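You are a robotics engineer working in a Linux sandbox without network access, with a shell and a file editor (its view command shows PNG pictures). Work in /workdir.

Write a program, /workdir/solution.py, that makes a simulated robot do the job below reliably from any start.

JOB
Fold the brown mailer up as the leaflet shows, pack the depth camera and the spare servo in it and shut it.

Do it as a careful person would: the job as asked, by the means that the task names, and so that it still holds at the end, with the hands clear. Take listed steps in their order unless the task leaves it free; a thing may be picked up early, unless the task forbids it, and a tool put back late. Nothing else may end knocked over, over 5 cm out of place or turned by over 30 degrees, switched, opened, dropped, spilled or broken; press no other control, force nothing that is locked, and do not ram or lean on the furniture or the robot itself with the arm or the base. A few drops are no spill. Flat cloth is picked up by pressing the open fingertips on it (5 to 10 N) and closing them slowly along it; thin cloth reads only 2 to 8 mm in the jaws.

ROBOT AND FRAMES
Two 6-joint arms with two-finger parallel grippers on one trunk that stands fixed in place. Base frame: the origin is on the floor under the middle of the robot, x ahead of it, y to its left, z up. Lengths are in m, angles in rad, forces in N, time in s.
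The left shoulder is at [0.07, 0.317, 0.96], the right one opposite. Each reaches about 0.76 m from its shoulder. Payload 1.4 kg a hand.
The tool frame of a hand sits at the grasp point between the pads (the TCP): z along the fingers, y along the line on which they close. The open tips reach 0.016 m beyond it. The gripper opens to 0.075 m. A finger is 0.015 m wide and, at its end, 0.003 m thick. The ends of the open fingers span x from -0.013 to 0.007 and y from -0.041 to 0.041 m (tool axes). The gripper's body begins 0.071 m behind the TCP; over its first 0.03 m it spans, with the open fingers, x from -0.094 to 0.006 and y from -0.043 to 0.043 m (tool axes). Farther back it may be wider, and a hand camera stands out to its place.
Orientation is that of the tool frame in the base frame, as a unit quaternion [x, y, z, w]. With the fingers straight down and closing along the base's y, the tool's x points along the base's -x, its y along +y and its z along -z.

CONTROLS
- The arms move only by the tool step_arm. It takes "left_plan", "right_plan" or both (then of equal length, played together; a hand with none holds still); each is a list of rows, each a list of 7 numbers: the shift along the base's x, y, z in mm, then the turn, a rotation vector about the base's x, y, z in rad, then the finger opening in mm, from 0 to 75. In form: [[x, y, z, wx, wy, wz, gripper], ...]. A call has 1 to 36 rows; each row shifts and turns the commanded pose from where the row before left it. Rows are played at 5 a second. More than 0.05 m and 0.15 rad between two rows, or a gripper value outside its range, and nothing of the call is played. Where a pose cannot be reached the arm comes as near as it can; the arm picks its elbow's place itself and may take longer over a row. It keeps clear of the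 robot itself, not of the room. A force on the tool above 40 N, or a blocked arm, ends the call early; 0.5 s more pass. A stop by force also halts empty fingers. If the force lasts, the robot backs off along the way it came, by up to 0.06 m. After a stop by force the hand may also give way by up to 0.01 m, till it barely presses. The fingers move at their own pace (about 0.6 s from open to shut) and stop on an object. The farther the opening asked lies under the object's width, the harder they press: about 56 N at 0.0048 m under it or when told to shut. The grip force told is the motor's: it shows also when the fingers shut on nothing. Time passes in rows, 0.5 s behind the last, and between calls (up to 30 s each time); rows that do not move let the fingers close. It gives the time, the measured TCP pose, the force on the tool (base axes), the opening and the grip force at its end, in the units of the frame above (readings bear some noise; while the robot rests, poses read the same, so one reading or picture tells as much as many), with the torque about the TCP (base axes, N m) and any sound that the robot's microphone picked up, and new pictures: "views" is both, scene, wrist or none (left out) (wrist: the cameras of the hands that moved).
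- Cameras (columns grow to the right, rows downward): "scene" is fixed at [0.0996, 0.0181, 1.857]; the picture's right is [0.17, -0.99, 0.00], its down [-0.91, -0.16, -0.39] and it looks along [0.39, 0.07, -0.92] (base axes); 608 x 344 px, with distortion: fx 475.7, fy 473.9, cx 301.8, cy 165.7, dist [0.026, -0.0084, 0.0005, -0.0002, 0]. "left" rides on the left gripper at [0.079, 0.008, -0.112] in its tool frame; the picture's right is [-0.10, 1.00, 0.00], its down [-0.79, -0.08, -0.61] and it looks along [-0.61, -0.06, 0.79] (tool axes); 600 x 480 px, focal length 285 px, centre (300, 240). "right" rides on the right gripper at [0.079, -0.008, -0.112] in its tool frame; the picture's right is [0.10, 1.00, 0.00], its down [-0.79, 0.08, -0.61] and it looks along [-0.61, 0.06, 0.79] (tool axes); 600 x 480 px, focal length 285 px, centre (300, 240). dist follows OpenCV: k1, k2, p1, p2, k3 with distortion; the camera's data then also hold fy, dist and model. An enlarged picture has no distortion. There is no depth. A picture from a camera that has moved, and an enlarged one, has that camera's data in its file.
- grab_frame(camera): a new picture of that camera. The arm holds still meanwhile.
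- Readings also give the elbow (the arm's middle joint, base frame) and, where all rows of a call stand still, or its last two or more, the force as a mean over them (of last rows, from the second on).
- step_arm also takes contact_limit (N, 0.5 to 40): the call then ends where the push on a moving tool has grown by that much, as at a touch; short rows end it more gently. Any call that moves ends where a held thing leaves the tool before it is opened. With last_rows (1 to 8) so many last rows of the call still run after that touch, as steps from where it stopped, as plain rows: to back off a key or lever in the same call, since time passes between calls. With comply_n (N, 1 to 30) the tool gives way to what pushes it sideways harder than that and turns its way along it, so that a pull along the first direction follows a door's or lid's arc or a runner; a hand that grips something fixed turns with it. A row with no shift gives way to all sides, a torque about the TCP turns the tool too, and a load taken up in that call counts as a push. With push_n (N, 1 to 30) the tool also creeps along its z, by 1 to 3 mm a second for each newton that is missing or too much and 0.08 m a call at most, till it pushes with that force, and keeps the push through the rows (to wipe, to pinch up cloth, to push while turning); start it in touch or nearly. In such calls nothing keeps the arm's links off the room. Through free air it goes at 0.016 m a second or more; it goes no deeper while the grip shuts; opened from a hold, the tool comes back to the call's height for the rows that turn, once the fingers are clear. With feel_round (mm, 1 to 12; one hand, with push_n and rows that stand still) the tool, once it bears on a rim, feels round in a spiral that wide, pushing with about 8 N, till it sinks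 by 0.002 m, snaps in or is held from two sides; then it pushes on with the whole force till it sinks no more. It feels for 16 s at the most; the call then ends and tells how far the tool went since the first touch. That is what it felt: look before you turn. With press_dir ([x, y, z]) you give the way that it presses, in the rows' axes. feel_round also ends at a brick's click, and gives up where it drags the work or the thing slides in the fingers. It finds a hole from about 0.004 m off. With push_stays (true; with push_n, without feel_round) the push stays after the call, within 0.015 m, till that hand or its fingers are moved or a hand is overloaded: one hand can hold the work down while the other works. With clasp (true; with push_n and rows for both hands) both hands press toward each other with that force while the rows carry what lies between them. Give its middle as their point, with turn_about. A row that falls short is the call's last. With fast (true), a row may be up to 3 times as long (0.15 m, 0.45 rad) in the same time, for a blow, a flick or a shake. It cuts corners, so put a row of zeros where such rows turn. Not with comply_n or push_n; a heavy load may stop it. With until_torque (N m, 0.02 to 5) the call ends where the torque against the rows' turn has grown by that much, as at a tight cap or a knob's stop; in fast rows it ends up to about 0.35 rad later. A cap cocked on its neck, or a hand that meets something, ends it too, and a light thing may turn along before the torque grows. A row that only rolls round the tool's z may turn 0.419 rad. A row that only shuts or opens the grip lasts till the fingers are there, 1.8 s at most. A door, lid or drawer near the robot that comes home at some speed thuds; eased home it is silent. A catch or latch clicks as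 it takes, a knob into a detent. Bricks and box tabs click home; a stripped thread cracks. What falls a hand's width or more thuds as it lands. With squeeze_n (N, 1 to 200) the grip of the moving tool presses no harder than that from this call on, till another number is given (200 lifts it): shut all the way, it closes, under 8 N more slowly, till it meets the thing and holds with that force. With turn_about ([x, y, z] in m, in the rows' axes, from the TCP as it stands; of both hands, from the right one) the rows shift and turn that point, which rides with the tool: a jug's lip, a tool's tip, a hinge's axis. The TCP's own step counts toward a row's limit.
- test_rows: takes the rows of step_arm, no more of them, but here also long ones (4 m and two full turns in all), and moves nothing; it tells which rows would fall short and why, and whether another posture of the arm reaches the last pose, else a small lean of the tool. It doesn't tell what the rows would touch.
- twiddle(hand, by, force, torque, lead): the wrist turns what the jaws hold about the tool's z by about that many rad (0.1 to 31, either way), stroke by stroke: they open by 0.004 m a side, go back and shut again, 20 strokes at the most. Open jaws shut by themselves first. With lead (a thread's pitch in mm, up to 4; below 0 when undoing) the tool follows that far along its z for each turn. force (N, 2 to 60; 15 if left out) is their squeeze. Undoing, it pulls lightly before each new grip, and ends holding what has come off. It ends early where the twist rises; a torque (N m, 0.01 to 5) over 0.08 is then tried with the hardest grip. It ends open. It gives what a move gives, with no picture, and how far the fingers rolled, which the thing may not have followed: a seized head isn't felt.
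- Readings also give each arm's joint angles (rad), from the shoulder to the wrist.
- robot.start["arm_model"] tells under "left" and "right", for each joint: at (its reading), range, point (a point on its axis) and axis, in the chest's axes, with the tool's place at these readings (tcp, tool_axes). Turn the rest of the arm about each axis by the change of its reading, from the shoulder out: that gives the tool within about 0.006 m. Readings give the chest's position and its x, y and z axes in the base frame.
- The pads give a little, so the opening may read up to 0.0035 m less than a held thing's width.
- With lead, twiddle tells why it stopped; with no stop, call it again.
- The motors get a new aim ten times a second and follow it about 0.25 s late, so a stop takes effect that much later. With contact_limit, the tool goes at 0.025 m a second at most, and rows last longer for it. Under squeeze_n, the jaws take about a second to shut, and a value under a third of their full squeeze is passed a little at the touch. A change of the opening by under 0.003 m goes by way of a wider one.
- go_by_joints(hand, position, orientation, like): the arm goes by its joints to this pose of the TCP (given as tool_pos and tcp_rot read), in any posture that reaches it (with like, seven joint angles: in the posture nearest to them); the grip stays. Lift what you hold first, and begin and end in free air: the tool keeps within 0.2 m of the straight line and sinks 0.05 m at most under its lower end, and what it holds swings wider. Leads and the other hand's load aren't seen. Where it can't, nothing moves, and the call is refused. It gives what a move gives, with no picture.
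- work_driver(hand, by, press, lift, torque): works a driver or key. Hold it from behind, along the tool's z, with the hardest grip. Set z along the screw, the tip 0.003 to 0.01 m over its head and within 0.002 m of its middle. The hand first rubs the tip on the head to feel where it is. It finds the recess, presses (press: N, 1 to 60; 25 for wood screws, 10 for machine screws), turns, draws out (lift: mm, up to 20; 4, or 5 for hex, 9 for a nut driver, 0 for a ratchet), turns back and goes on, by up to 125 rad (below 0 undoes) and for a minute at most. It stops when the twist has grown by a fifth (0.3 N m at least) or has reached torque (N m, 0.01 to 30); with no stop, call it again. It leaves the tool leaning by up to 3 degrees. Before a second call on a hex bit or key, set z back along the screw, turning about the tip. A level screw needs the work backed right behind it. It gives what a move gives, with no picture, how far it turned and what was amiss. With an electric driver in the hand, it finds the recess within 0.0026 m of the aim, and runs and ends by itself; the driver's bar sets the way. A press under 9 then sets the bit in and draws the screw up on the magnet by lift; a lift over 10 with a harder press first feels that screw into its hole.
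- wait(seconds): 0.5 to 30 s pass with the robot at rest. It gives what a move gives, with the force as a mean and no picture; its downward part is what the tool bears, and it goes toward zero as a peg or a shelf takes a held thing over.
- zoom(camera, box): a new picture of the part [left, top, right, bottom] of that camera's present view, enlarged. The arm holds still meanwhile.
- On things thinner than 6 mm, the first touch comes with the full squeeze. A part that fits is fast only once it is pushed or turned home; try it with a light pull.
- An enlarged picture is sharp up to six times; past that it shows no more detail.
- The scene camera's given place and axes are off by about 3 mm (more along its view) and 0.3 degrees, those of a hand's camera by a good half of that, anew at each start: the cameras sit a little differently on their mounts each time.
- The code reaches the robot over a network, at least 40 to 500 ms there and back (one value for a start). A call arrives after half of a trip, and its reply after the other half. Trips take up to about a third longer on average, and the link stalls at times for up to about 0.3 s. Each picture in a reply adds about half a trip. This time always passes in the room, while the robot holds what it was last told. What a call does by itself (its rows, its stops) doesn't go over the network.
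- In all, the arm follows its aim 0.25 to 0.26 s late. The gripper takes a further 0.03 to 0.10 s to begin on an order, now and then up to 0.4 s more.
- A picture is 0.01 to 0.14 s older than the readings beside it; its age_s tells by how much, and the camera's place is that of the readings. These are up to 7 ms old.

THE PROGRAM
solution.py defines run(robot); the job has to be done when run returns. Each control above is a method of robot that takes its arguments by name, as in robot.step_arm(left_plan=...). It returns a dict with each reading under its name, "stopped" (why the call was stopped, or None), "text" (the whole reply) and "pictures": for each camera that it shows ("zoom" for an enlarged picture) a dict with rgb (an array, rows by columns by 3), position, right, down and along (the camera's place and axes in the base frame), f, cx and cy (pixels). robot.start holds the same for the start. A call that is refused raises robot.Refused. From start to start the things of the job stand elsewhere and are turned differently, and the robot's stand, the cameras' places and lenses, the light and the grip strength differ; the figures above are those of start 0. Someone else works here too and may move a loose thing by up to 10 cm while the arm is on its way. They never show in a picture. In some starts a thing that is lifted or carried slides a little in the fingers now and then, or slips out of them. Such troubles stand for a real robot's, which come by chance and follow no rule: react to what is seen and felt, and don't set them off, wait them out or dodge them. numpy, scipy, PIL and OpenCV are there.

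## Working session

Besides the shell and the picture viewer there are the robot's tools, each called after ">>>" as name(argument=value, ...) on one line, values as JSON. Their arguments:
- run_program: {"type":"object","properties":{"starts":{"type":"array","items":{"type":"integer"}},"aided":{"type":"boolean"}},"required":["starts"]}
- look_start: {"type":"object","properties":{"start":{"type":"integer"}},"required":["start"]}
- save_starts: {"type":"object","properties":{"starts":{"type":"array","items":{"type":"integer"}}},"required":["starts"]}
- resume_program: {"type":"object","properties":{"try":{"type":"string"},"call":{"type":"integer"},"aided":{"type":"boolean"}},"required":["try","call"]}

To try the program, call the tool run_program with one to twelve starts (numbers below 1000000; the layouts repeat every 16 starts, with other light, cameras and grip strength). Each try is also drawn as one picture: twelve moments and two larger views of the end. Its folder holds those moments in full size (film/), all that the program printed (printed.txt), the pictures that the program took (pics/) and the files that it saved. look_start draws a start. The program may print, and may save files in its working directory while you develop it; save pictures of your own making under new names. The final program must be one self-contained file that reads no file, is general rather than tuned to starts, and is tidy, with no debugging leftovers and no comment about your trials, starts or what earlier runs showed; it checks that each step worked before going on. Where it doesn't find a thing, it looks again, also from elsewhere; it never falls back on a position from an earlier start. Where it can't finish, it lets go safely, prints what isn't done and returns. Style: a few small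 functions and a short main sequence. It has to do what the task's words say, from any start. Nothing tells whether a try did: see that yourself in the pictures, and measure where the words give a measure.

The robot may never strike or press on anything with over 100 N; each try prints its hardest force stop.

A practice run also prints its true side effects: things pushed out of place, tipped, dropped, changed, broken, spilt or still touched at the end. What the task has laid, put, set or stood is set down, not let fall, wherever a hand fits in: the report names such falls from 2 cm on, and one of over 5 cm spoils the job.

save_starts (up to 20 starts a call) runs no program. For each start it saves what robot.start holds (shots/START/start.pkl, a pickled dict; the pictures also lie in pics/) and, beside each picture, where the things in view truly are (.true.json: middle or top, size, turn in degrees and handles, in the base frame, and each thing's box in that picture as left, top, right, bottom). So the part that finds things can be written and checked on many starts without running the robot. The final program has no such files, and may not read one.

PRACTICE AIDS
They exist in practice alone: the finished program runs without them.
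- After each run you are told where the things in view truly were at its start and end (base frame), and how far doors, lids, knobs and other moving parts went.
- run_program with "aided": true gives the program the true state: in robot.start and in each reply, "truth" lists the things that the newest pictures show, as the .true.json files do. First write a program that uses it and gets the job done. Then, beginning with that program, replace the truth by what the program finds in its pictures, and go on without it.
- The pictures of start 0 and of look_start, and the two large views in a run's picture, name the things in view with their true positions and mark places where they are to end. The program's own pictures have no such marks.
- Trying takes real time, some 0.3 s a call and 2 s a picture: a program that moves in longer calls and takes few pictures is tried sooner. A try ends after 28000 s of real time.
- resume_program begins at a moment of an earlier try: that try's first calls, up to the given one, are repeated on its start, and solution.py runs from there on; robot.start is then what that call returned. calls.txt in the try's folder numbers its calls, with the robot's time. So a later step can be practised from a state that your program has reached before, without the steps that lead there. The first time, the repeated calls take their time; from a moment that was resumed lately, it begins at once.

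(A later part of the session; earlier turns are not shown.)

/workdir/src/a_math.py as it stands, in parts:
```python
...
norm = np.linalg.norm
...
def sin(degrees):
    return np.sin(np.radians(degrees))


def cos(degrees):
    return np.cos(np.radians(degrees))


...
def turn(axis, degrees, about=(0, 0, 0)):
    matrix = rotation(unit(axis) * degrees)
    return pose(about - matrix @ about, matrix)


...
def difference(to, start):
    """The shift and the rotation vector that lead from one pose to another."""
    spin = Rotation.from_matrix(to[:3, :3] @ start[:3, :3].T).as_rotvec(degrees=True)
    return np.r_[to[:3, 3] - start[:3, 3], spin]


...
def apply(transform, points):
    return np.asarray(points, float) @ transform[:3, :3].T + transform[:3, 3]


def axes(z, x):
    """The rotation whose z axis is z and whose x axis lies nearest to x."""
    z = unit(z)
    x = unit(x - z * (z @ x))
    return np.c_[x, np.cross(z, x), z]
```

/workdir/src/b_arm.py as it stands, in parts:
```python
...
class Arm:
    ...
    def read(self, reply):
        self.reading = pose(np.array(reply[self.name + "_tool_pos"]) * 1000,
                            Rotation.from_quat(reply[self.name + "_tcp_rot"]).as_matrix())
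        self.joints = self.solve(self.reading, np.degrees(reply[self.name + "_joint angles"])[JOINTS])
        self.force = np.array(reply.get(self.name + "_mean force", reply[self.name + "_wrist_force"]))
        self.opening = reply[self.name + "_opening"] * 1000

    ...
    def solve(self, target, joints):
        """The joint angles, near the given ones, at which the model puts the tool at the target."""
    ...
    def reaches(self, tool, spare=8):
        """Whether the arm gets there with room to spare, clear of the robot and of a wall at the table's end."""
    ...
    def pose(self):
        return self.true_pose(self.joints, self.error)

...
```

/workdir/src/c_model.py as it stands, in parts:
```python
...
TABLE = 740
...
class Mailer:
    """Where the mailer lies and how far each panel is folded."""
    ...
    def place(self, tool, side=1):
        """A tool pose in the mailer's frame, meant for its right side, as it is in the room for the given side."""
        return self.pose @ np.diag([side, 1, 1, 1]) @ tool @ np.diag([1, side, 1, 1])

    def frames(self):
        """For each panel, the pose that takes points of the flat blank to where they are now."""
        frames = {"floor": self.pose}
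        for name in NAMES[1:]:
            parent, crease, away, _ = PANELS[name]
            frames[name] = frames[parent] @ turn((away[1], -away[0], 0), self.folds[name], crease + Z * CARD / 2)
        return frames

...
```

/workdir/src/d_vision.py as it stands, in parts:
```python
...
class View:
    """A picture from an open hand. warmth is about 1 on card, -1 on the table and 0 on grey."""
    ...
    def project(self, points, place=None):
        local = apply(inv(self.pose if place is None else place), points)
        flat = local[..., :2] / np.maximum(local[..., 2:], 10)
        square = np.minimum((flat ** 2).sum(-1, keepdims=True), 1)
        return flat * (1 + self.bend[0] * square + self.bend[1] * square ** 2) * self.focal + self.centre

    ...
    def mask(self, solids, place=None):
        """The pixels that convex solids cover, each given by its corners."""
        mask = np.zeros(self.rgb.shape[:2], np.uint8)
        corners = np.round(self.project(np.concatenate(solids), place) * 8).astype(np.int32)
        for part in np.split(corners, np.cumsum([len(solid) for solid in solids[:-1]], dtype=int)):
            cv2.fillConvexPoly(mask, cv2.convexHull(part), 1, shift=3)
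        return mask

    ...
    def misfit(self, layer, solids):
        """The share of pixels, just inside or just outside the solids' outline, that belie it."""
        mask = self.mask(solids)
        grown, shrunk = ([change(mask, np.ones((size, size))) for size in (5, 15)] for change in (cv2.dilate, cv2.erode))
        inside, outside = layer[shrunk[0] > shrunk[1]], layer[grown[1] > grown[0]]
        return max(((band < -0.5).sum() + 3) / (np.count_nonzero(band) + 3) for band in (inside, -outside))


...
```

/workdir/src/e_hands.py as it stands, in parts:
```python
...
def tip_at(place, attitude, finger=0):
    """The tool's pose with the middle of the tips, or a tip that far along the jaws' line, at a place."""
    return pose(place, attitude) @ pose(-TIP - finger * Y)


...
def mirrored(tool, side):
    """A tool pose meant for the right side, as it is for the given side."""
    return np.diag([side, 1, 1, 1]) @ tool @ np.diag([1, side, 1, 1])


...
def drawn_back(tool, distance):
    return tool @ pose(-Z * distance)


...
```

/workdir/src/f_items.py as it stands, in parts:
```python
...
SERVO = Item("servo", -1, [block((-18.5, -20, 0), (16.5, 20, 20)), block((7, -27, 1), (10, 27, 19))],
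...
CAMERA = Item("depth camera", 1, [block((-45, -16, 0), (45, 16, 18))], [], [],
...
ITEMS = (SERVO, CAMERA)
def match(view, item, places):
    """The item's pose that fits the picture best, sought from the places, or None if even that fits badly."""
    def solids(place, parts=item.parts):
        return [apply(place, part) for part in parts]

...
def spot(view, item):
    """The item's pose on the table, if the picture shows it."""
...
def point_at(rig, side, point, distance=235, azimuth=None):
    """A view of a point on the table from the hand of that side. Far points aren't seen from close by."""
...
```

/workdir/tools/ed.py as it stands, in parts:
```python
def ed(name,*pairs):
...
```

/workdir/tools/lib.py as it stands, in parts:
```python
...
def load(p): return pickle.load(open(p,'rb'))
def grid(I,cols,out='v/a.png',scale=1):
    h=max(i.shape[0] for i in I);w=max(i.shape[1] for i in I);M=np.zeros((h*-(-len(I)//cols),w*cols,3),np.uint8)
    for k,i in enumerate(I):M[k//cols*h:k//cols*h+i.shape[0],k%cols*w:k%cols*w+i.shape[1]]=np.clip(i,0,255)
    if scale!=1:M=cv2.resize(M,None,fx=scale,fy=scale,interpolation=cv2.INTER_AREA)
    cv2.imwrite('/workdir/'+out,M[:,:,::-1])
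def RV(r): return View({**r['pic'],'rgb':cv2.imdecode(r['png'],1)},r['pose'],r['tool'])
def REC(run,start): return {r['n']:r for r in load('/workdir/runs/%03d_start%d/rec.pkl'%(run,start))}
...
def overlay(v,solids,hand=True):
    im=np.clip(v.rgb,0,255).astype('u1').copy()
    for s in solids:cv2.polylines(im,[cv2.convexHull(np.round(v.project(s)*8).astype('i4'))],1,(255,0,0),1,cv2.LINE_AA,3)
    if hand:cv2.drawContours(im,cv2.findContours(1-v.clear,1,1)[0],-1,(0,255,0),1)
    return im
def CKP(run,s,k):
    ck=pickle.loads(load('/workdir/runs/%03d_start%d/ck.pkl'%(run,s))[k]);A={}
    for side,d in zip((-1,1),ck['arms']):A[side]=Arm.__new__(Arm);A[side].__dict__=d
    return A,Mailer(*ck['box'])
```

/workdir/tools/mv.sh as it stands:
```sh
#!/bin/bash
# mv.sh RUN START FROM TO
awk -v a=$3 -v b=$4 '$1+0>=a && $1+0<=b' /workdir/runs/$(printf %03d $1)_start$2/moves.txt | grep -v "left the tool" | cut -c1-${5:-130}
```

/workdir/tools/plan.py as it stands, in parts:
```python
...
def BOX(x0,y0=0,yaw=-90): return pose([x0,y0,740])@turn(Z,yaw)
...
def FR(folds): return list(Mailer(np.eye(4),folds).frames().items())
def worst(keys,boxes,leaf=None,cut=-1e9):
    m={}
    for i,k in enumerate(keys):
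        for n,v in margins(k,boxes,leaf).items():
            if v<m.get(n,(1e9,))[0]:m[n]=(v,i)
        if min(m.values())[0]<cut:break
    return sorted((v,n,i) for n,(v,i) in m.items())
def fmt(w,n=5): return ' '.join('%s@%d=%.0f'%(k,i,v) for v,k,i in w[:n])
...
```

```bash
cd /workdir && cat > tools/p9.py <<'E'
exec(open('/workdir/tools/plan.py').read())
base={'front':89,'back':87,'lid':0,'flap':9}
for s in(-1,1):base.update({('wing',s):93,('outer',s):90,('top',s):80,('inner',s):99,('back ear',s):90,('front ear',s):90})
def make(fx,fy,fs,lx,ls):
    M=lambda f:Mailer(np.eye(4),{**base,**f})
    R=M({}).frames()['front']@tip_at((fx,fy,1.5),axes((-sin(fs),cos(fs),0),X))
    def L(f):return mirrored(M(f).frames()['flap']@tip_at((lx,232,1.5),axes((-sin(ls),-cos(ls),0),X)),-1)
    K=[(FR(base),{1:(drawn_back(R,d),30,{'front':70})}) for d in(0,15,30,70)]
    for f in({'flap':9},{'flap':60,'lid':-15},{'flap':110,'lid':-30},{'flap':85,'lid':-12},{'flap':60,'lid':5}):
        K.append((FR({**base,**f}),{1:(R,3,{'front':70}),-1:(L(f),3,{'flap':70,'lid':30})}))
    K.append((FR({**base,**f}),{1:(R,3,{'front':70}),-1:(drawn_back(L(f),60),25,{'flap':70})}))
    return K
boxes=[BOX(380,28,-110),BOX(400,28,-110)]
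for x in[(46,-90,33,10,49),(34,-90,33,10,49),(34,-92,33,10,49),(30,-92,36,10,49),(34,-92,33,22,49),(36,-92,28,22,49),(30,-92,38,16,49)]:
    w=[a for a in worst(make(*x),boxes,190) if 'face' not in a[1]];print(x,fmt(w,8))
E
python3 tools/p9.py
```

```text
(46, -90, 33, 10, 49) L(wing,-1)@6=-1 arms@6=0 R(inner,1)@4=8 R(top,1)@4=8 R(wing,1)@8=10 R(frontear,1)@4=14 Rflap@8=15 R(outer,1)@4=15
(34, -90, 33, 10, 49) arms@6=-12 L(wing,-1)@6=-1 R(wing,1)@8=10 Rflap@8=15 Lflap@4=16 Lj4@6=17 R(inner,1)@0=17 R(top,1)@4=17
(34, -92, 33, 10, 49) arms@6=-11 L(wing,-1)@6=-1 R(wing,1)@8=10 Rflap@8=15 Lflap@4=16 Lj4@6=17 R(top,1)@0=19 R(inner,1)@0=19
(30, -92, 36, 10, 49) arms@6=-8 L(wing,-1)@6=-1 R(wing,1)@8=10 Rflap@8=15 Lflap@4=16 Lj4@6=17 R(inner,1)@0=19 R(top,1)@0=19
(34, -92, 33, 22, 49) L(wing,-1)@6=-1 arms@6=0 R(wing,1)@8=10 Rflap@8=15 Lj4@6=18 R(top,1)@0=19 R(inner,1)@0=19 Lreach@4=20
(36, -92, 28, 22, 49) arms@6=-8 L(wing,-1)@6=-1 R(wing,1)@8=10 Rflap@8=14 Lj4@6=18 Lreach@4=20 R(top,1)@0=22 Lj6@9=22
(30, -92, 38, 16, 49) L(wing,-1)@6=-1 arms@6=1 R(wing,1)@8=11 Rflap@8=14 R(inner,1)@0=17 R(top,1)@0=17 Lj4@6=18 Lflap@4=20
```

```bash
cd /workdir && grep -n "front_grasp\|top_grasp" src/*.py | cut -c1-150; cat src/f_items.py src/f_layout.py; grep -v " see " runs/060_start28/log.txt | cut -c1-140 | head -70
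```

```text
src/e_hands.py:57:def top_grasp(box, side, panel="lid"):
src/e_hands.py:64:def front_grasp(box, side):
src/f_layout.py:83:    grasp = (top_grasp if box.folds["wing", side] > 30 else lid_grasp)(box, side)
src/f_layout.py:85:        side, grasp = -1, top_grasp(box, -1, "flap")
src/g_steps.py:97:    take(rig, holder, front_grasp(box, -side))
src/g_steps.py:99:    grasp = front_grasp(box, -side)
src/g_steps.py:105:    rig.move({holder: [holder.pushing(front_grasp(box, -side), -8 * Z)]}, speed=4, spin=2)
src/g_steps.py:106:    box = carry(rig, holder, box, front_grasp(box, -side), goal)
src/g_steps.py:107:    let_go(rig, holder, front_grasp(box, -side))
src/h_close.py:11:    take(rig, holder, top_grasp(box, -side), 50, 80)
src/h_close.py:12:    box = carry(rig, holder, box, top_grasp(box, -side), goal)
src/h_close.py:26:    let_go(rig, holder, top_grasp(box, -side), 50, 68)
src/h_close.py:34:        return top_grasp(box.folded({"flap": fold, "lid": box.folds["lid"] - lean}), -1, "flap")
src/h_close.py:36:    grasp = front_grasp(box, 1)
src/h_close.py:44:    box = carry(rig, holder, box, front_grasp(box, 1), goal)
src/h_close.py:45:    let_go(rig, holder, front_grasp(box, 1), retreat=190)


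# ---------------------------------------------------------------- the things to pack

# An item's frame has x along the way that the hand faces it. It is gripped at hold, or up to slack nearer.
# slot is its pose in the mailer; tilt and yaw are those of the hand and of the mailer while it is laid there.
Item = namedtuple("Item", "name side parts purple brass hold slack width slot tilt yaw")
SERVO = Item("servo", -1, [block((-18.5, -20, 0), (16.5, 20, 20)), block((7, -27, 1), (10, 27, 19))],
             [block((-9.5, -20, 19), (5.5, 20, 20))], [block((17, -12, 7), (22, -6, 13))],
             (-9, 0, 8), 0, 40, pose((-25, 31, CARD)) @ turn(Z, 90), 45, -95)
CAMERA = Item("depth camera", 1, [block((-45, -16, 0), (45, 16, 18))], [], [],
              (0, 0, 8), 30, 32, pose((13, -18, CARD + 1)) @ turn(Z, 180), 12, -132)
ITEMS = (SERVO, CAMERA)


def match(view, item, places):
    """The item's pose that fits the picture best, sought from the places, or None if even that fits badly."""
    def solids(place, parts=item.parts):
        return [apply(place, part) for part in parts]

    def score(place):
        return sum(weight * view.covered(layer, solids(place, parts)) for weight, layer, parts in cues if parts)

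    around = [item.parts[0] + np.sign(item.parts[0]) * (9, 9, 0)]
    cues = ((2, view.foreign, item.parts), (-1, view.foreign, around),
            (1, view.purple, item.purple), (5, view.card.clip(0), item.brass))
    place = settle(score, places, 8)
    place = settle(score, [slid(place, (0, 0, yaw)) for yaw in ((-5, 5, 175, 185) if item.purple else (-5, 5))], 4)
    inside = view.mask(solids(place)) > 0
    whole = (abs(view.project(solids(place)[0]) - view.centre) < view.centre).all() and view.clear[inside].mean() > 0.8
    if not whole or view.misfit(view.foreign, solids(place)) > 0.35:
        return None
    right_colour = ((view.purple[inside] > 0).mean() > 0.08) == bool(item.purple)
    on_table = (view.warmth[view.mask(solids(place, around)) > inside] < -0.5).mean() > 0.45
    return place if right_colour and on_table == (place[2, 3] < TABLE + 1) else None


def spot(view, item):
    """The item's pose on the table, if the picture shows it."""
    patches = cv2.morphologyEx((view.foreign > 0).astype(np.uint8), cv2.MORPH_OPEN, np.ones((5, 5)))
    _, _, stats, centres = cv2.connectedComponentsWithStats(patches)
    for area, point in zip(stats[1:, cv2.CC_STAT_AREA], view.on_table(centres[1:])):
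        size = area * (apply(inv(view.pose), point)[2] / view.focal[0]) ** 2
        if 600 < size < 6500 and point[0] > 150 and norm(point[:2] - (60, -300 * item.side)) < 760:
            place = match(view, item, [pose(point) @ turn(Z, yaw) for yaw in range(0, 360, 45)])
            if place is not None:
                return place


def point_at(rig, side, point, distance=235, azimuth=None):
    """A view of a point on the table from the hand of that side. Far points aren't seen from close by."""
    arm = rig.arm(side)
    way = point[:2] - arm.points[0, :2]
    attitude = facing(heading(way) if azimuth is None else azimuth, np.interp(norm(way), (300, 700), (8, 40)))
    tool = drawn_back(tip_at(point, attitude), np.interp(norm(way), (450, 700), (distance, 235)))
    rig.move({arm: [(tool, 75)], rig.arm(-side): [aside(rig.arm(-side))]}, rest=3)
    return rig.look(arm)


def find(rig, item):
    for x, y in ((390, 370), (400, 180), (600, 330), (580, 130), (520, 430), (300, 400), (720, 300), (330, 60)):
        place = spot(point_at(rig, item.side, np.array([x, -item.side * y, TABLE])), item)
        if place is not None and (place := match(point_at(rig, item.side, place[:3, 3], 125), item, [place])) is not None:
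            backward = place[:3, 0] @ (place[:3, 3] - rig.arm(item.side).points[0]) < 0
            return place @ turn(Z, 180) if backward and not item.purple else place
    raise Failed(f"the {item.name} is nowhere to be seen")


def check_grip(arm, item):
    if arm.opening < 14:
        raise Failed(f"the {item.name} is not in the hand")


def pick_up(rig, item, place, grasp):
    """Look at the item once more from close above, grip it and raise it a little."""
    arm = rig.arm(item.side)
    seen = match(point_at(rig, item.side, place[:3, 3], 125, heading(place @ grasp[:, 2])), item, [place])
    if seen is None or seen[:, 0] @ place[:, 0] < cos(30) or not arm.reaches(seen @ grasp, 3):
        raise Failed(f"the {item.name} is no longer where it was")
    tool = seen @ grasp
    rig.move({arm: [(raised(tool, 45), item.width + 24)]}, rest=1)
    lower(rig, arm, hover(rig, arm, tool, 24))
    if arm.pose[2, 3] > tool[2, 3] + 7:
        raise Failed(f"the fingers don't get past the {item.name}")
    rig.move({arm: [(arm.aim, 0)]}, rest=4)
    rig.move({arm: [raised(tool, 16)]}, speed=6, rest=1)
    check_grip(arm, item)


def grasps(item):
    return [tip_at(item.hold - X * cos(azimuth) * nearer, facing(azimuth, tilt))
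            for tilt, nearer in ((15, 0), (7, 0), (30, 0), (45, 0), (51, item.slack)) for azimuth in (0, 180)]


def parking_place(rig, item, place, box):
    """A patch of bare table at the item's end of it, away from the mailer."""
    x, y = max(rig.free_strip[0] + 85, 380), max(402, 295 - item.side * box.middle()[1])
    points = [np.array([x + ahead, -item.side * (y + out), TABLE]) for ahead in (0, 70, 140) for out in (0, -12)]
    view = point_at(rig, item.side, points[0])
    itself = view.mask([apply(place, item.parts[0] * (1.4, 1.8, 1))])
    taken = np.maximum(view.foreign, view.card).clip(0) * (1 - itself)
    for point in points:
        if view.covered(taken, [block(point - (60, 40, 0), point + (60, 40, 0))]) < 80:
            return pose(point)
    raise Failed(f"there is no free place for the {item.name}")


def park(rig, item, place, box):
    """Carry the item, close over the table, to where it is out of the way and handy for packing."""
    arm, site = rig.arm(item.side), parking_place(rig, item, place, box)
    for yaw, grasp in product((0, -15, -30, -45, -52, -59, -66), grasps(item)):
        start, end = place @ grasp, site @ turn(Z, yaw) @ grasp
        if arm.reaches(start) and arm.reaches(end):
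            break
    else:
        raise Failed(f"the {item.name} is out of reach")
    pick_up(rig, item, place, grasp)
    start = arm.aim
    way = np.r_[end[:2, 3] - start[:2, 3], heading(end[:, 2]) - heading(start[:, 2])]
    rig.move({arm: [slid(start, way * part) for part in np.linspace(0.125, 1, 8)]}, speed=20, spin=5, rest=1)
    check_grip(arm, item)
    set_down(rig, arm, end)
    rig.move({arm: [raised(end, 30), raised(end, 130)]}, speed=20)


def in_the_way(place, box):
    return abs(place[1, 3]) < 382 or norm(place[:3, 3] - box.middle()) < 260


def put_aside(rig, box, item):
    """Park the item if it is in the way. Tells whether it was found out of the way already."""
    place = find(rig, item)
    if in_the_way(place, box):
        park(rig, item, place, box)
    return not in_the_way(place, box)


def lies_inside(rig, box, item):
    arm = rig.arm(item.side)
    over = [box.place(tip_at((x, -46, 145), facing(180, 10)), item.side) for x in (130, 35)]
    rig.move({arm: [(over[0], 75)], rig.arm(-item.side): [aside(rig.arm(-item.side))]})
    rig.move({arm: [over[1]]}, rest=3)
    place = match(rig.look(arm), item, [box.pose @ pose(item.slot[:3, 3]) @ turn(Z, yaw) for yaw in (0, 45, 90, 135)])
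    rig.move({arm: [over[0]]})
    return place is not None and (abs(apply(inv(box.pose), place[:3, 3])[:2]) < (60, 38)).all()


def pack(rig, box, item):
    """Lay the item in the mailer. Tells whether it is seen there."""
    try:
        arm, place = rig.arm(item.side), find(rig, item)
    except Failed:
        return lies_inside(rig, box, item)
    grasp = tip_at(item.hold, facing(0, item.tilt))
    if in_the_way(place, box) or not arm.reaches(place @ grasp):
        park(rig, item, place, box)
        return False
    pick_up(rig, item, place, grasp)
    end = box.pose @ item.slot @ grasp
    above = raised(drawn_back(end, 20), 62)
    outside = pose(box.pose[:3, :3] @ (item.side * 160, -25, 0)) @ drawn_back(end, 20)
    rig.move({arm: [outside, raised(outside, 62), above]}, speed=20, spin=5, rest=1)
    check_grip(arm, item)
    set_down(rig, arm, drawn_back(hover(rig, arm, drawn_back(end, 4), 24), -4))
    rig.move({arm: [raised(above, 25)]}, speed=12)
    rig.move({arm: [raised(outside, 110)]})
    return lies_inside(rig, observe(rig, box), item)


# ---------------------------------------------------------------- laying the mailer out

# Viewpoints of the right hand: its place from the blank's middle; its azimuth, tilt and roll.
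SURVEY = [((-40, -140, 180), 138, 0, 0), ((-50, -135, 70), 148, 30, 30), ((60, -190, 80), 90, 57, 40),
          ((0, -170, 190), 100, 45, 0), ((40, -130, 130), 20, 58, -60), ((-20, -135, 160), 50, 0, 90),
          ((-10, -90, 75), 50, 50, 90)]


def find_blank(rig):
    for ahead in (0, 80, -40):
        rig.move({arm: [(pose(ahead * X) @ aside(arm), 75)] for arm in rig.arms}, rest=3)
        views = [rig.look(arm) for arm in rig.arms]
        blank = seek(Mailer(pose((450, 50, TABLE))), views, 250, 180)
        if agreement(blank, views) > 0.5 * sum(view.covered(view.clear, blank.solids()) for view in views) > 5000:
            return blank
    raise Failed("the mailer is nowhere to be seen")


def survey(rig, blank):
    """Look at the flat blank from many sides, and learn from it how far the arms' readings are off."""
    for _ in range(3):
        sightings, views = [], []
        for viewpoint in SURVEY:
            goals = {arm: beside(arm, blank, *viewpoint) for arm in rig.arms}
            arms = [arm for arm in goals if arm.reaches(goals[arm])]
            with suppress(Failed):
                rig.move({arm: [(goals[arm] if arm in arms else arm.aim, 75)] for arm in goals}, speed=40, rest=3)
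            for arm in arms:
                view = rig.look(arm)
                if (weight := locate_camera(view, blank)) is not None:
                    sightings.append((arm, arm.joints, inv(blank.pose) @ view.pose, weight))
                    views.append(view)
        if min(sum(sighting[0] is arm for sighting in sightings) for arm in rig.arms) >= 3:
            place, misses = learn_errors(rig.arms, rig.surveys + [(blank.pose, sightings)])
            if np.percentile(misses, 80) < 5:
                for view in views:
                    view.pose = place @ inv(blank.pose) @ view.pose
                rig.surveys.append((place, sightings))
                near, far = free_strip(views, Mailer(place))
                rig.free_strip = max(near, rig.free_strip[0]), far
                return observe(rig, Mailer(place))
        blank = find_blank(rig)
    raise Failed("the views of the mailer don't agree")


def drag(rig, blank, goal):
    """Press on the blank with both hands and slide it; with one, unturned, if the other doesn't reach it.

    Pressed down, the blank turns only while it slides, so a short way is lengthened by a detour.
    """
    middle = blank.middle() + CARD * Z + blank.pose[:3, 1] * min(blank.folds["front"], 14)
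    shift = Mailer(goal).middle() - blank.middle()
    spin = np.clip(difference(goal, blank.pose)[5], -50, 50)
    spots = {arm: -arm.side * 92 * Y for arm in rig.arms}
    detour = Y * np.copysign(max(0, 55 - norm(shift) / 4), shift[1])

    def at(arm, part, height=0):
        way = middle + spots[arm] - arm.points[0]
        attitude = facing(heading(way) + 5 * arm.side, np.interp(norm(way[:2]), (490, 580), (13, 35)))
        centre = middle + shift * part + detour * (1 - abs(2 * part - 1))
        return tip_at(centre + rotation(Z * spin * (part - 0.5)) @ spots[arm] + Z * height, attitude)

    def sliding(arm, part, friction=0.65):
        course = unit(at(arm, part)[:3, 3] - at(arm, part - 0.01)[:3, 3])
        outward = max(0, course @ unit((middle + spots[arm] - arm.points[0]) * (1, 1, 0)))
        return arm.pushing(at(arm, part), 7 * (friction * (course - 0.65 * outward * Z) - Z))

    if any(norm((middle + spots[arm] - arm.points[0])[:2]) > 490 for arm in spots):
        spots, spin = {rig.arm(-middle[1]): 40 * unit(shift)}, 0
    idle = {arm: [aside(arm)] for arm in rig.arms}
    rig.move(idle | {arm: [(at(arm, 0, 50), 0), at(arm, 0, 7)] for arm in spots}, rest=1)
    rig.move({arm: [sliding(arm, 0, 0)] for arm in spots}, speed=3, rest=1)
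    rig.move({arm: [sliding(arm, part) for part in np.linspace(0.1, 1, 10)] for arm in spots}, speed=12)
    rig.move({arm: [at(arm, 1), at(arm, 1, 4), at(arm, 1, 60)] for arm in spots})
    return Mailer(pose(shift) @ turn(Z, spin, middle) @ blank.pose, blank.folds)


def shift_by_hand(rig, box, goal):
    """Grip the standing lid, or what its folded wings and flap leave free of it, and carry the mailer to the goal."""
    side = 1 if goal[0, 0] + box.pose[0, 0] < 0 else -1
    grasp = (top_grasp if box.folds["wing", side] > 30 else lid_grasp)(box, side)
    if box.folds["flap"] > 45:
        side, grasp = -1, top_grasp(box, -1, "flap")
    take(rig, rig.arm(side), grasp, 50)
    carry(rig, rig.arm(side), box, grasp, goal)
    let_go(rig, rig.arm(side), goal @ inv(box.pose) @ grasp, 50, 70)
    return Mailer(goal, box.folds)


def bring(rig, box, goal):
    """Bring the mailer to the goal, unless it is near enough."""
    for _ in range(10):
        way, flat = difference(goal, box.pose), box.folds["back"] < 30
        if norm(way[:3]) < (14 if flat else 28) and abs(way[5]) < (6 if flat else 10):
            return box
        box = observe(rig, (drag if flat else shift_by_hand)(rig, box, goal))
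    raise Failed("the mailer doesn't get to its place")
26  learn e(-2 2 -0) 14 med 1.4 max 3.5
  strip 150 605
31   servo (400 334 -35)e(-3 3 -1)
33   servo (399 332 -30)e(-4 1 4)
37   servo (400 331 -32)e(-3 0 2)
49   servo (382 402 -4)e(-2 1 -2)
51   servo (380 403 -5)e(-4 2 -3)
63   depth camera (699 -423 160)e(449 -128 14)
65   depth camera (690 -396 123)e(440 -101 -23)
110  learn e(-3 1 0) 14 med 1.8 max 3.3
  strip 150 605
117 == 1 lay the mailer out t=207
128 == 2 lift the front wall t=237
139 == 3 lift the tuck flap t=266
158 == 4 fold the back wall t=328
174 == 5 fold the front wall t=370
215 == 6 fold the ears t=480
246 == 7 fold the ears t=566
262 == 8 raise the side walls t=607
278 == 9 raise the side walls t=649
290 !! stopped in row 7 (right hand): the held thing left the tool; the commanded pose is now the measured one
294 !! heard: click
303 == 10 roll the side walls in t=719
315 !! stopped in row 6 (left hand): the held thing left the tool; the commanded pose is now the measured one
323 !! heard: click
332 == 11 roll the side walls in t=810
337   servo (380 401 -1)e(-4 0 1)
339   servo (380 402 -2)e(-4 1 -0)
341   servo (380 402 -1)e(-4 1 1)
347 FAILED the servo is not in the hand
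350 !! left hand out of reach, approached as far as the arm can: row 6 (row 6: the arm would meet the robot's body; short by 0.012 m and 0.0
367   servo (308 442 -1)e(-2 0 -1)
369   servo (308 443 -3)e(-2 1 -3)
373   servo (308 443 -0)e(-2 1 -0)
388   servo (379 404 1)e(-4 2 2)
390   servo (379 404 -3)e(-4 2 -2)
392   servo (379 404 -1)e(-4 2 -0)
411   servo (441 22 3)e(-3 -2 4)
413 == 12 pack the servo t=959
438   depth camera (695 -421 152)e(445 -126 6)
440   depth camera (690 -396 121)e(440 -101 -25)
444   depth camera (698 -372 -146)e(448 -77 68)
444 FAILED the depth camera is no longer where it was
463   depth camera (693 -419 150)e(443 -124 4)
465   depth camera (690 -396 119)e(440 -101 -27)
469   depth camera (715 -381 -150)e(465 -86 64)
469 FAILED the depth camera is no longer where it was
488   depth camera (694 -423 150)e(444 -128 4)
490   depth camera (688 -396 119)e(438 -101 -27)
494   depth camera (702 -372 -148)e(452 -77 66)
494 FAILED the depth camera is no longer where it was
513   depth camera (694 -421 148)e(444 -126 2)
515   depth camera (690 -398 123)e(440 -103 -23)
519   depth camera (695 -371 -143)e(445 -76 71)
519 FAILED the depth camera is no longer where it was
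538   depth camera (696 -420 150)e(446 -125 4)
540   depth camera (690 -397 119)e(440 -102 -27)
544   depth camera -
544 FAILED the depth camera is no longer where it was
548 GIVE UP at 13 pack the depth camera
end t=1218
```

```bash
cd /workdir && cat tools/v11.py; cat tools/v10.py; cat tools/lib.py | head -60; tools/mv.sh 60 28 51 66; sed -n 1,110p src/d_vision.py
```

```text
exec(open('/workdir/tools/lib.py').read())
I=[];J=[]
for a in sys.argv[1:]:
    run,s,n=map(int,a.split(':'));r=REC(run,s)[n];it=SERVO if r['item']=='servo' else CAMERA;T=r['items'][it.name[-5:]][0];v=RV(r)
    P=spot(v,it) if len(r['places'])==8 else match(v,it,r['places']);c=v.project(T[:3,3]);h=v.focal[0]*(48 if it is SERVO else 90)/apply(inv(v.pose),T[:3,3])[2];k=100/h
    M=np.array([[k,0,100-k*c[0]],[0,k,100-k*c[1]]])
    for L,im in((I,v.rgb),(J,layer(v.foreign))):
        im=cv2.warpAffine(np.float32(im),M,(200,200)).clip(0,255).astype('u1')
        if P is not None and L is J:
            for p in it.parts+it.brass:cv2.polylines(im,[cv2.convexHull(np.int32((v.project(apply(P,p))-c)*k+100))],1,(255,0,0),1)
        L.append(im)
grid(I+J,len(I))
exec(open('/workdir/tools/lib.py').read())
R={}
for d in sorted(glob.glob('/workdir/runs/%s_*/rec.pkl'%sys.argv[1])):
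    for r in load(d):
        if 'item' not in r or r['item'][-5:] not in r['items']:continue
        it=SERVO if r['item']=='servo' else CAMERA;T=r['items'][it.name[-5:]][0];v=RV(r);n=len(r['places'])
        px=v.project(T[:3,3])
        if not (abs(px-v.centre)<v.centre-40).all() or not v.clear[int(px[1]),int(px[0])]:continue
        P=spot(v,it) if n==8 else match(v,it,r['places']);tag='%s:%d'%(d.split('/')[-2].replace('_start',':')[1:],r['n'])
        e=None if P is None else wrap(difference(P,T)[5],360 if it is SERVO else 180)
        R.setdefault((it.name,n),[]).append((tag,e))
for k,L in R.items():
    E=np.array([e for _,e in L if e is not None and abs(e)<20]);print(k,len(L),'rms %.1f'%np.sqrt((E**2).mean()),[(t,e and round(e)) for t,e in L if e is None or abs(e)>6][:12])
import sys,pickle,glob,os,json
for _f in sorted(glob.glob('/workdir/src/[a-x]_*.py')):exec(compile(open(_f).read(),_f,'exec'))
np.set_printoptions(precision=1,suppress=True,linewidth=200)
def tbox(r):
    t=[x for x in r['truth'] if x['name']=='brown mailer'][0]
    return pose([t['centre'][0]*1000,t['centre'][1]*1000,740])@turn(Z,t['yaw'])
def load(p): return pickle.load(open(p,'rb'))
def grid(I,cols,out='v/a.png',scale=1):
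    h=max(i.shape[0] for i in I);w=max(i.shape[1] for i in I);M=np.zeros((h*-(-len(I)//cols),w*cols,3),np.uint8)
    for k,i in enumerate(I):M[k//cols*h:k//cols*h+i.shape[0],k%cols*w:k%cols*w+i.shape[1]]=np.clip(i,0,255)
    if scale!=1:M=cv2.resize(M,None,fx=scale,fy=scale,interpolation=cv2.INTER_AREA)
    cv2.imwrite('/workdir/'+out,M[:,:,::-1])
def RV(r): return View({**r['pic'],'rgb':cv2.imdecode(r['png'],1)},r['pose'],r['tool'])
def REC(run,start): return {r['n']:r for r in load('/workdir/runs/%03d_start%d/rec.pkl'%(run,start))}
LONG={'lid':'lid','flap':'flap','B':'back','F':'front',**{a+k:(n,s) for a,s in(('L',-1),('R',1)) for k,n in dict(w='wing',B='back ear',F='front ear',o='outer',t='top',i='inner').items()}}
def TM(r): return Mailer(r['B'],{LONG[k]:v for k,v in r['A'].items()})
def layer(l): return np.dstack([l*127+128]*3)
def overlay(v,solids,hand=True):
    im=np.clip(v.rgb,0,255).astype('u1').copy()
    for s in solids:cv2.polylines(im,[cv2.convexHull(np.round(v.project(s)*8).astype('i4'))],1,(255,0,0),1,cv2.LINE_AA,3)
    if hand:cv2.drawContours(im,cv2.findContours(1-v.clear,1,1)[0],-1,(0,255,0),1)
    return im
def CKP(run,s,k):
    ck=pickle.loads(load('/workdir/runs/%03d_start%d/ck.pkl'%(run,s))[k]);A={}
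    for side,d in zip((-1,1),ck['arms']):A[side]=Arm.__new__(Arm);A[side].__dict__=d
    return A,Mailer(*ck['box'])
51   servo (380 403 -5)e(-4 2 -3)
52 point_at l(-231 193 238) r(329 -101 230)
54 point_at l(-231 193 239) r(191 -17 229)
56 point_at l(-231 193 239) r(372 39 209)
58 point_at l(-231 193 239) r(226 106 207)
60 point_at l(-231 193 239) r(415 -49 216)
62 point_at l(-231 193 239) r(315 -180 231)
63   depth camera -
63   depth camera -
63   depth camera (699 -423 160)e(449 -128 14)
64 point_at l(-231 193 239) r(478 71 172)
65   depth camera (690 -396 123)e(440 -101 -23)
66 observe l(-132 198 194) r(198 -0 193)


# ---------------------------------------------------------------- seeing

def block(low, high):
    """The corners of a cuboid."""
    return np.array(list(product(*zip(low, high))), float)


FINGER = np.array([(9, 34, 19), (-7, 34, 19), (9, 43, 19), (-60, 34, -35), (9, 34, -70), (9, 62, -48), (9, 64, -74)])
OPEN_HAND = [FINGER, FINGER * (1, -1, 1), block((-90, -54, -110), (8, 54, -61))]


def camera_pose(picture):
    return pose(np.array(picture["position"]) * 1000, axes(picture["along"], np.array(picture["right"])))


def sample(image, pixels):
    pixels = pixels.astype(np.float32)
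    return cv2.remap(image, pixels[..., 0], pixels[..., 1], cv2.INTER_LINEAR)


class View:
    """A picture from an open hand. warmth is about 1 on card, -1 on the table and 0 on grey."""

    def __init__(self, picture, place, tool):
        self.pose = place
        self.focal = np.array([picture["f"], picture.get("fy", picture["f"])])
        self.centre = np.array([picture["cx"], picture["cy"]]) - 0.5
        self.bend = np.array(picture.get("dist", (0, 0)))[:2]
        self.rgb = cv2.GaussianBlur(picture["rgb"].astype(np.float32), (0, 0), 0.7)
        self.clear = 1 - self.mask([apply(tool, part) for part in OPEN_HAND])
        red, green, blue = cv2.split(cv2.GaussianBlur(self.rgb, (0, 0), 0.8))
        hue = (red - blue) / (red + blue + 20)
        cold = np.median(np.r_[hue[hue < -0.09], np.full(2000, -0.17)])
        warm = np.median(np.r_[hue[hue > cold + 0.27], np.full(2000, cold + 0.35)])
        self.warmth = (2 * (hue - cold) / min(warm - cold, 0.38) - 1).astype(np.float32)
        self.card = np.clip(3 * (self.warmth - 0.45), -1, 1) * self.clear
        self.purple = np.clip(10 * (red + blue - 2 * green) / (red + blue + 20) - 1.2, -1, 1) * self.clear
        dark = np.minimum(3 - 10 * green / np.median(np.r_[green[hue < -0.09], 130]), 2.2 - 4 * self.warmth)
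        self.foreign = np.maximum(np.maximum(2.2 - 4 * abs(self.warmth), dark).clip(-1, 1) * self.clear, self.purple)
        down, across = np.gradient(np.log(self.rgb[..., 0] + 20))
        self.grain = cv2.GaussianBlur(np.dstack([across ** 2 - down ** 2, 2 * across * down, self.clear]), (0, 0), 1.3)

    def project(self, points, place=None):
        local = apply(inv(self.pose if place is None else place), points)
        flat = local[..., :2] / np.maximum(local[..., 2:], 10)
        square = np.minimum((flat ** 2).sum(-1, keepdims=True), 1)
        return flat * (1 + self.bend[0] * square + self.bend[1] * square ** 2) * self.focal + self.centre

    def rays(self, pixels):
        flat = (np.asarray(pixels, float) - self.centre) / self.focal
        square = np.minimum((flat ** 2).sum(-1, keepdims=True), 1)
        flat = flat / (1 + self.bend[0] * square + self.bend[1] * square ** 2)
        return unit(np.concatenate([flat, np.ones_like(square)], -1) @ self.pose[:3, :3].T)

    def on_table(self, pixels):
        rays, eye = self.rays(pixels), self.pose[:3, 3]
        return eye + rays * (TABLE - eye[2]) / np.minimum(rays[..., 2:], -0.01)

    def mask(self, solids, place=None):
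        """The pixels that convex solids cover, each given by its corners."""
        mask = np.zeros(self.rgb.shape[:2], np.uint8)
        corners = np.round(self.project(np.concatenate(solids), place) * 8).astype(np.int32)
        for part in np.split(corners, np.cumsum([len(solid) for solid in solids[:-1]], dtype=int)):
            cv2.fillConvexPoly(mask, cv2.convexHull(part), 1, shift=3)
        return mask

    def covered(self, layer, solids, place=None):
        mask = self.mask(solids, place)
        return cv2.mean(layer, mask)[0] * cv2.countNonZero(mask)

    def rim_support(self, frames):
        """How much of the panels' visible rims lies on edges in the picture, less how much doesn't, in pixels."""
        eye, own = self.pose[:3, 3], frames[RIM_PANEL]
        points = np.einsum("nij,nj->ni", own[:, :3, :3], RIM_POINT + Z * CARD / 2) + own[:, :3, 3]
        visible = first_hit(frames, eye, points - eye, [CARD / 2])[1] > 0.985
        pixel = self.project(points[visible])
        along = np.einsum("nij,nj->ni", own[visible, :3, :3], RIM_ALONG[visible])
        across, down = unit(self.project(points[visible] + along) - pixel).T
        straight, slant, clear = sample(self.grain, pixel[None])[0].T
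        strength = np.sqrt(np.maximum(straight * (down ** 2 - across ** 2) - slant * 2 * across * down, 0))
        pairs = cKDTree(pixel).query_pairs(8, output_type="ndarray")
        overlap = 1 - norm(pixel[pairs[:, 0]] - pixel[pairs[:, 1]], axis=1) / 8
        crowd = 1 + np.bincount(pairs.ravel(), overlap.repeat(2), len(pixel))
        return (8 * clear / crowd * (strength / (strength + 0.015) - 0.4)).sum()

    def misfit(self, layer, solids):
        """The share of pixels, just inside or just outside the solids' outline, that belie it."""
        mask = self.mask(solids)
        grown, shrunk = ([change(mask, np.ones((size, size))) for size in (5, 15)] for change in (cv2.dilate, cv2.erode))
        inside, outside = layer[shrunk[0] > shrunk[1]], layer[grown[1] > grown[0]]
        return max(((band < -0.5).sum() + 3) / (np.count_nonzero(band) + 3) for band in (inside, -outside))


def climb(score, steps, levels=4):
    """The highest score, and the change that gives it, found from no change in steps that halve."""
    change = np.zeros(len(steps[0]))
    best = score(change)
    for level in range(levels):
        before = None
        while best != before:
            before = best
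            for step in np.r_[steps, -steps] / 2 ** level:
                while (value := score(change + step)) > best:
                    best, change = value, change + step
    return best, change


def slid(place, change):
```

```bash
cd /workdir && cat > /tmp/a.py <<'E'
exec(open('/workdir/tools/lib.py').read())
R=REC(60,28)
I=[]
for n in(53,55,63,65):
    r=R[n];v=RV(r);T=r['items']['amera'][0];I.append(overlay(v,[apply(T,CAMERA.parts[0])]))
grid(I,2,scale=.8)
E
python3 /tmp/a.py
```

```text
(no output)
```

View /workdir/v/a.png

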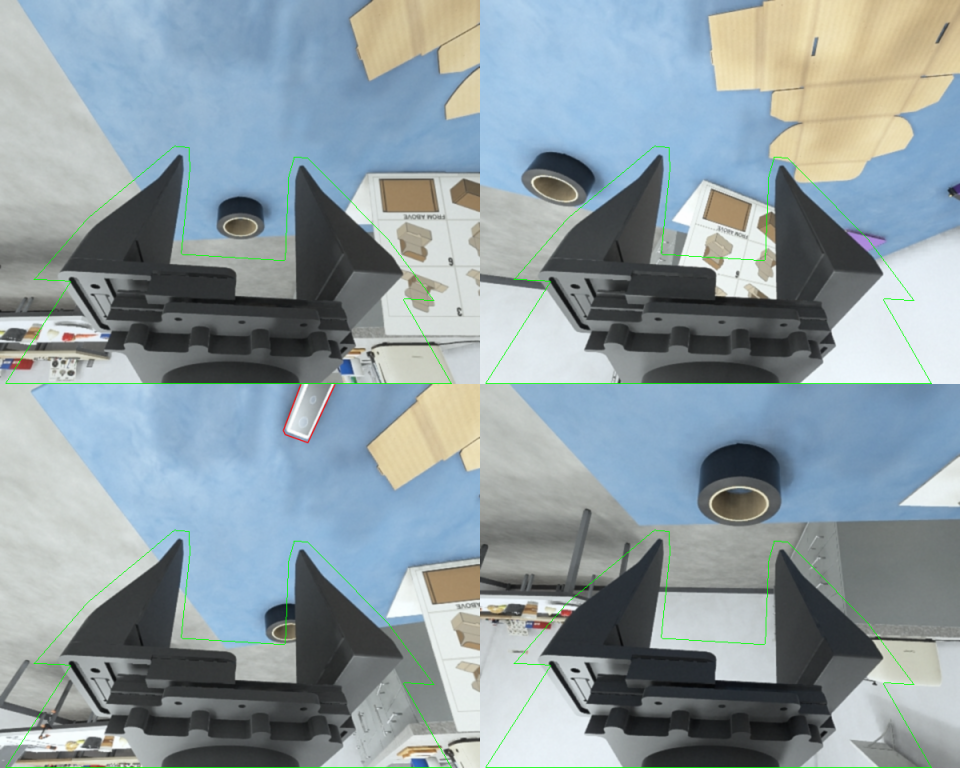

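```bash
cd /workdir && cat > tools/v14.py <<'E'
exec(open('/workdir/tools/lib.py').read())
R={}
for d in sorted(sum([glob.glob('/workdir/runs/%s_*/rec.pkl'%a) for a in sys.argv[1:]],[])):
    for r in load(d):
        if 'item' not in r or r['item'][-5:] not in r['items']:continue
        it=SERVO if r['item']=='servo' else CAMERA;T=r['items'][it.name[-5:]][0];v=RV(r);n=len(r['places'])
        P=spot(v,it) if n==8 else match(v,it,r['places']);tag='%s:%d'%(d.split('/')[-2].replace('_start',':')[1:],r['n'])
        if P is None:continue
        S=[apply(P,p) for p in it.parts];ins=v.mask(S)>0
        red,green,blue=cv2.split(v.rgb);hue=(red-blue)/(red+blue+20)
        R.setdefault((it.name,n==4,norm(difference(P,T)[:2])<40),[]).append((np.median(green[ins])/np.median(np.r_[green[hue<-.09],130]),np.percentile(green[ins],75)/np.median(np.r_[green[hue<-.09],130]),v.misfit(v.foreign,S)))
np.set_printoptions(precision=2)
for k,L in R.items():
    print(k,len(L));print(np.percentile(L,(0,5,50,95,100),axis=0).T)
E
time python3 tools/v14.py 060 057; python3 - <<'E'
import json,glob
for s in range(16):
    T={}
    for f in glob.glob('/workdir/shots/%d/pics/*.true.json'%s):
        j=json.load(open(f))
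        for t in (j if isinstance(j,list) else j.get('things',j.get('truth',[]))):
            if 'centre' in t and 'mailer' not in t['name']:T[t['name']]=[round(x*1000) for x in t['centre'][:2]]
    print(s,T)
E
```

```text
('servo', False, np.True_) 184
[[0.43 0.45 0.57 0.73 0.89]
 [0.53 0.55 0.66 0.85 1.01]
 [0.   0.   0.01 0.05 0.07]]
('depth camera', False, np.True_) 132
[[0.47 0.52 0.68 0.92 1.12]
 [1.   1.04 1.15 1.27 1.38]
 [0.   0.   0.   0.01 0.08]]
('servo', True, np.True_) 16
[[0.38 0.43 0.52 0.64 0.64]
 [0.52 0.53 0.69 0.8  0.83]
 [0.11 0.12 0.16 0.21 0.22]]
('depth camera', True, np.True_) 15
[[0.65 0.69 0.78 0.93 1.08]
 [0.97 0.98 1.16 1.33 1.54]
 [0.   0.01 0.09 0.2  0.31]]
('depth camera', False, np.False_) 16
[[0.2  0.2  0.25 0.25 0.26]
 [0.21 0.22 0.4  0.55 0.56]
 [0.09 0.12 0.26 0.34 0.35]]
0 {'depth camera': [492, -146], 'spare servo': [487, 512]}
1 {'depth camera': [382, -235], 'spare servo': [397, 369]}
2 {'depth camera': [718, -337], 'spare servo': [423, 268]}
3 {'depth camera': [332, -115], 'spare servo': [449, 442]}
4 {'depth camera': [409, -364], 'spare servo': [498, 174]}
5 {'depth camera': [385, -248], 'spare servo': [373, 349]}
6 {'depth camera': [387, -394], 'spare servo': [333, 80]}
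7 {'depth camera': [331, -229], 'spare servo': [356, 376]}
8 {'depth camera': [537, -262], 'spare servo': [528, 347]}
9 {'depth camera': [410, -228], 'spare servo': [405, 412]}
10 {'depth camera': [360, -398], 'spare servo': [380, 384]}
11 {'depth camera': [358, -314], 'spare servo': [383, 296]}
12 {'depth camera': [250, -295], 'spare servo': [403, 331]}
13 {'depth camera': [596, -143], 'spare servo': [510, 295]}
14 {'depth camera': [500, -307], 'spare servo': [533, 204]}
15 {'depth camera': [486, -153], 'spare servo': [435, 474]}
real	1m49.903s
user	1m49.520s
sys	0m0.456s
```

```bash
cd /workdir && cat tools/ed.py && python3 - <<'E'
exec(open('tools/ed.py').read())
ed('d_vision','''        dark = np.minimum(3 - 10 * green / np.median(np.r_[green[hue < -0.09], 130]), 2.2 - 4 * self.warmth)
''','''        self.light = green / np.median(np.r_[green[hue < -0.09], 130])
        dark = np.minimum(3 - 10 * self.light, 2.2 - 4 * self.warmth)
''')
ed('f_items',('    if not whole or view.misfit','def spot('),'''    boxed = place[2, 3] > TABLE + 1
    if not whole or view.misfit(view.foreign, solids(place)) > (0.4 if boxed else 0.25):
        return None
    purple, silver = (view.purple[inside] > 0).mean() > 0.08, np.percentile(view.light[inside], 75) > 0.75
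    on_table = (view.warmth[view.mask(solids(place, around)) > inside] < -0.5).mean() > 0.45
    return place if (purple if item.purple else silver and not purple) and on_table != boxed else None


''','np.interp(norm(way), (300, 700), (8, 40))','np.interp(norm(way), (170, 300, 700), (-15, 8, 40))',
'((390, 370), (400, 180), (600, 330), (580, 130), (520, 430), (300, 400), (720, 300), (330, 60))','SEARCH',
'''ITEMS = (SERVO, CAMERA)
''','''ITEMS = (SERVO, CAMERA)
SEARCH = ((390, 370), (400, 180), (230, 300), (600, 330), (580, 130), (520, 430), (720, 300), (330, 60), (220, 400))
''')
E
sed -n 26,42p src/f_items.py
cat > /tmp/a.py <<'E'
exec(open('/workdir/tools/lib.py').read())
A,_=CKP(60,28,1);R=REC(60,28)
class Rg:
    def arm(s,k):return A[k]
    def move(s,p,**k):s.t=list(p.values())[0][0][0]
    def look(s,a):
        r=R[53 if a.side>0 else 31];print(a.reaches(s.t),a.solve(s.t,a.zero).round(),end=';');return View({**r['pic'],'rgb':cv2.imdecode(r['png'],1)},s.t@a.mount,s.t)
for it in ITEMS[1:]:
    V=[point_at(Rg(),it.side,np.array([x,-it.side*y,TABLE])) for x,y in SEARCH];print()
    for x in range(780,170,-40):
        row=''
        for y in range(-80,640,40):
            ok=[]
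            for v in V:
                S=[apply(pose((x,-it.side*y,TABLE))@turn(Z,a),it.parts[0]) for a in(0,90)];m=v.mask(S)>0
                ok.append((abs(v.project(np.vstack(S))-v.centre)<v.centre).all() and v.clear[m].mean()>.9)
            row+=' %d/%d'%(ok.index(True),sum(ok)) if any(ok) else '  . '
        print(x,row)
E
python3 /tmp/a.py
```

```text
def ed(name,*pairs):
    import glob
    f=glob.glob('/workdir/src/%s*.py'%name)[0] if '/' not in name else '/workdir/'+name;s=open(f).read()
    for a,b in zip(pairs[::2],pairs[1::2]):
        if isinstance(a,tuple):
            i=s.index(a[0]);j=s.index(a[1],i+1) if a[1] else len(s);s=s[:i]+b+s[j:]
        else:
            assert a in s,(name,a);s=s.replace(a,b)
    open(f,'w').write(s)
    cues = ((2, view.foreign, item.parts), (-1, view.foreign, around),
            (1, view.purple, item.purple), (5, view.card.clip(0), item.brass))
    place = settle(score, places, 8)
    place = settle(score, [slid(place, (0, 0, yaw)) for yaw in ((-5, 5, 175, 185) if item.purple else (-5, 5))], 4)
    inside = view.mask(solids(place)) > 0
    whole = (abs(view.project(solids(place)[0]) - view.centre) < view.centre).all() and view.clear[inside].mean() > 0.8
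    boxed = place[2, 3] > TABLE + 1
    if not whole or view.misfit(view.foreign, solids(place)) > (0.4 if boxed else 0.25):
        return None
    purple, silver = (view.purple[inside] > 0).mean() > 0.08, np.percentile(view.light[inside], 75) > 0.75
    on_table = (view.warmth[view.mask(solids(place, around)) > inside] < -0.5).mean() > 0.45
    return place if (purple if item.purple else silver and not purple) and on_table != boxed else None


def spot(view, item):
    """The item's pose on the table, if the picture shows it."""
    patches = cv2.morphologyEx((view.foreign > 0).astype(np.uint8), cv2.MORPH_OPEN, np.ones((5, 5)))
True [-12.   3.  99.  67.  90.  -0.];True [19.  5. 97. 65. 90. -0.];False [ 0. 15. 91. 88. 90. -0.];True [-3. 19. 88. 46. 90.  0.];True [18. 19. 88. 45. 90.  0.];True [-16.  14.  91.  53.  90.  -0.];True [ 0. 30. 80. 33. 90.  0.];True [42.  5. 97. 65. 90. -0.];False [-32.  13.  92.  87.  90.  -0.];
780  0/3 0/5 0/5 1/5 1/5 1/6 5/4 5/3 3/4 3/3 3/3 0/4 0/6 0/4 0/4 0/3 3/3 3/2
740  0/3 0/3 0/5 0/5 1/5 1/6 3/6 3/5 3/4 3/3 3/3 0/5 0/6 0/4 0/5 0/4 3/2 3/1
700   .  0/3 0/4 0/5 0/5 1/6 3/6 3/6 3/4 3/4 3/3 0/5 0/5 0/5 0/5 3/3 3/1 3/1
660  4/1 0/2 0/4 0/4 0/5 0/7 3/6 3/6 3/4 3/4 1/5 0/5 0/4 0/4 0/3 3/2 3/1 3/1
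620  4/1 4/1 0/3 0/4 0/4 0/5 1/6 3/5 3/4 3/3 1/4 0/4 0/4 0/4 3/2 3/2 3/1 3/1
580  4/2 4/1 0/2 0/3 0/4 0/5 0/7 3/5 3/5 3/2 1/3 0/4 0/4 0/4 3/2 3/2 3/2 5/1
540  4/2 4/1 4/1 0/3 0/3 0/5 0/6 0/5 3/4 1/2 0/3 0/3 0/3 0/3 5/1 5/1 5/1 5/1
500  2/3 4/2 4/1 4/1 0/3 0/3 0/4 0/4 0/5 0/4 0/4 0/3 0/3 0/2 5/2 5/1 5/1 0/2
460  1/4 2/3 7/1 1/1 0/3 0/3 0/4 0/4 0/5 0/4 0/3 0/2 0/2 0/1 0/3 0/3 0/3 0/3
420  1/3 1/3 1/3 1/2 1/2 0/3 0/4 0/4 0/4 0/4 0/3 0/1 0/1 0/2 0/2 0/2 0/3 0/2
380  1/3 1/3 1/3 1/3 1/2 1/2 0/4 0/3 0/4 0/3 0/2 0/1 0/1 0/2 0/2 0/3 0/2 0/2
340  1/2 1/3 1/3 1/3 1/3 1/3 1/2 8/1 2/2 2/2 2/2  .  0/2 0/2 0/3 0/3 0/2 0/2
300  1/2 1/3 1/3 1/3 2/2 2/1 2/2 2/2 2/2 2/2 2/2 2/2 2/2 2/2 2/2 2/1 2/1  . 
260  7/1 7/1 2/2 2/2 2/1 2/1 2/1 2/1 2/2 2/2 2/2 2/2 2/2 2/2 2/2 2/1 2/1  . 
220  7/1 7/1 7/1 2/1 2/1 2/1 2/1 2/1 2/1 2/1 2/2 2/2 2/2 2/2 2/2 2/2 2/2 8/1
180  7/1 7/1  .  2/1 2/1 2/1 2/1 2/1 2/1  .   .   .  8/1 8/1 8/1 8/1 8/1 8/1
```

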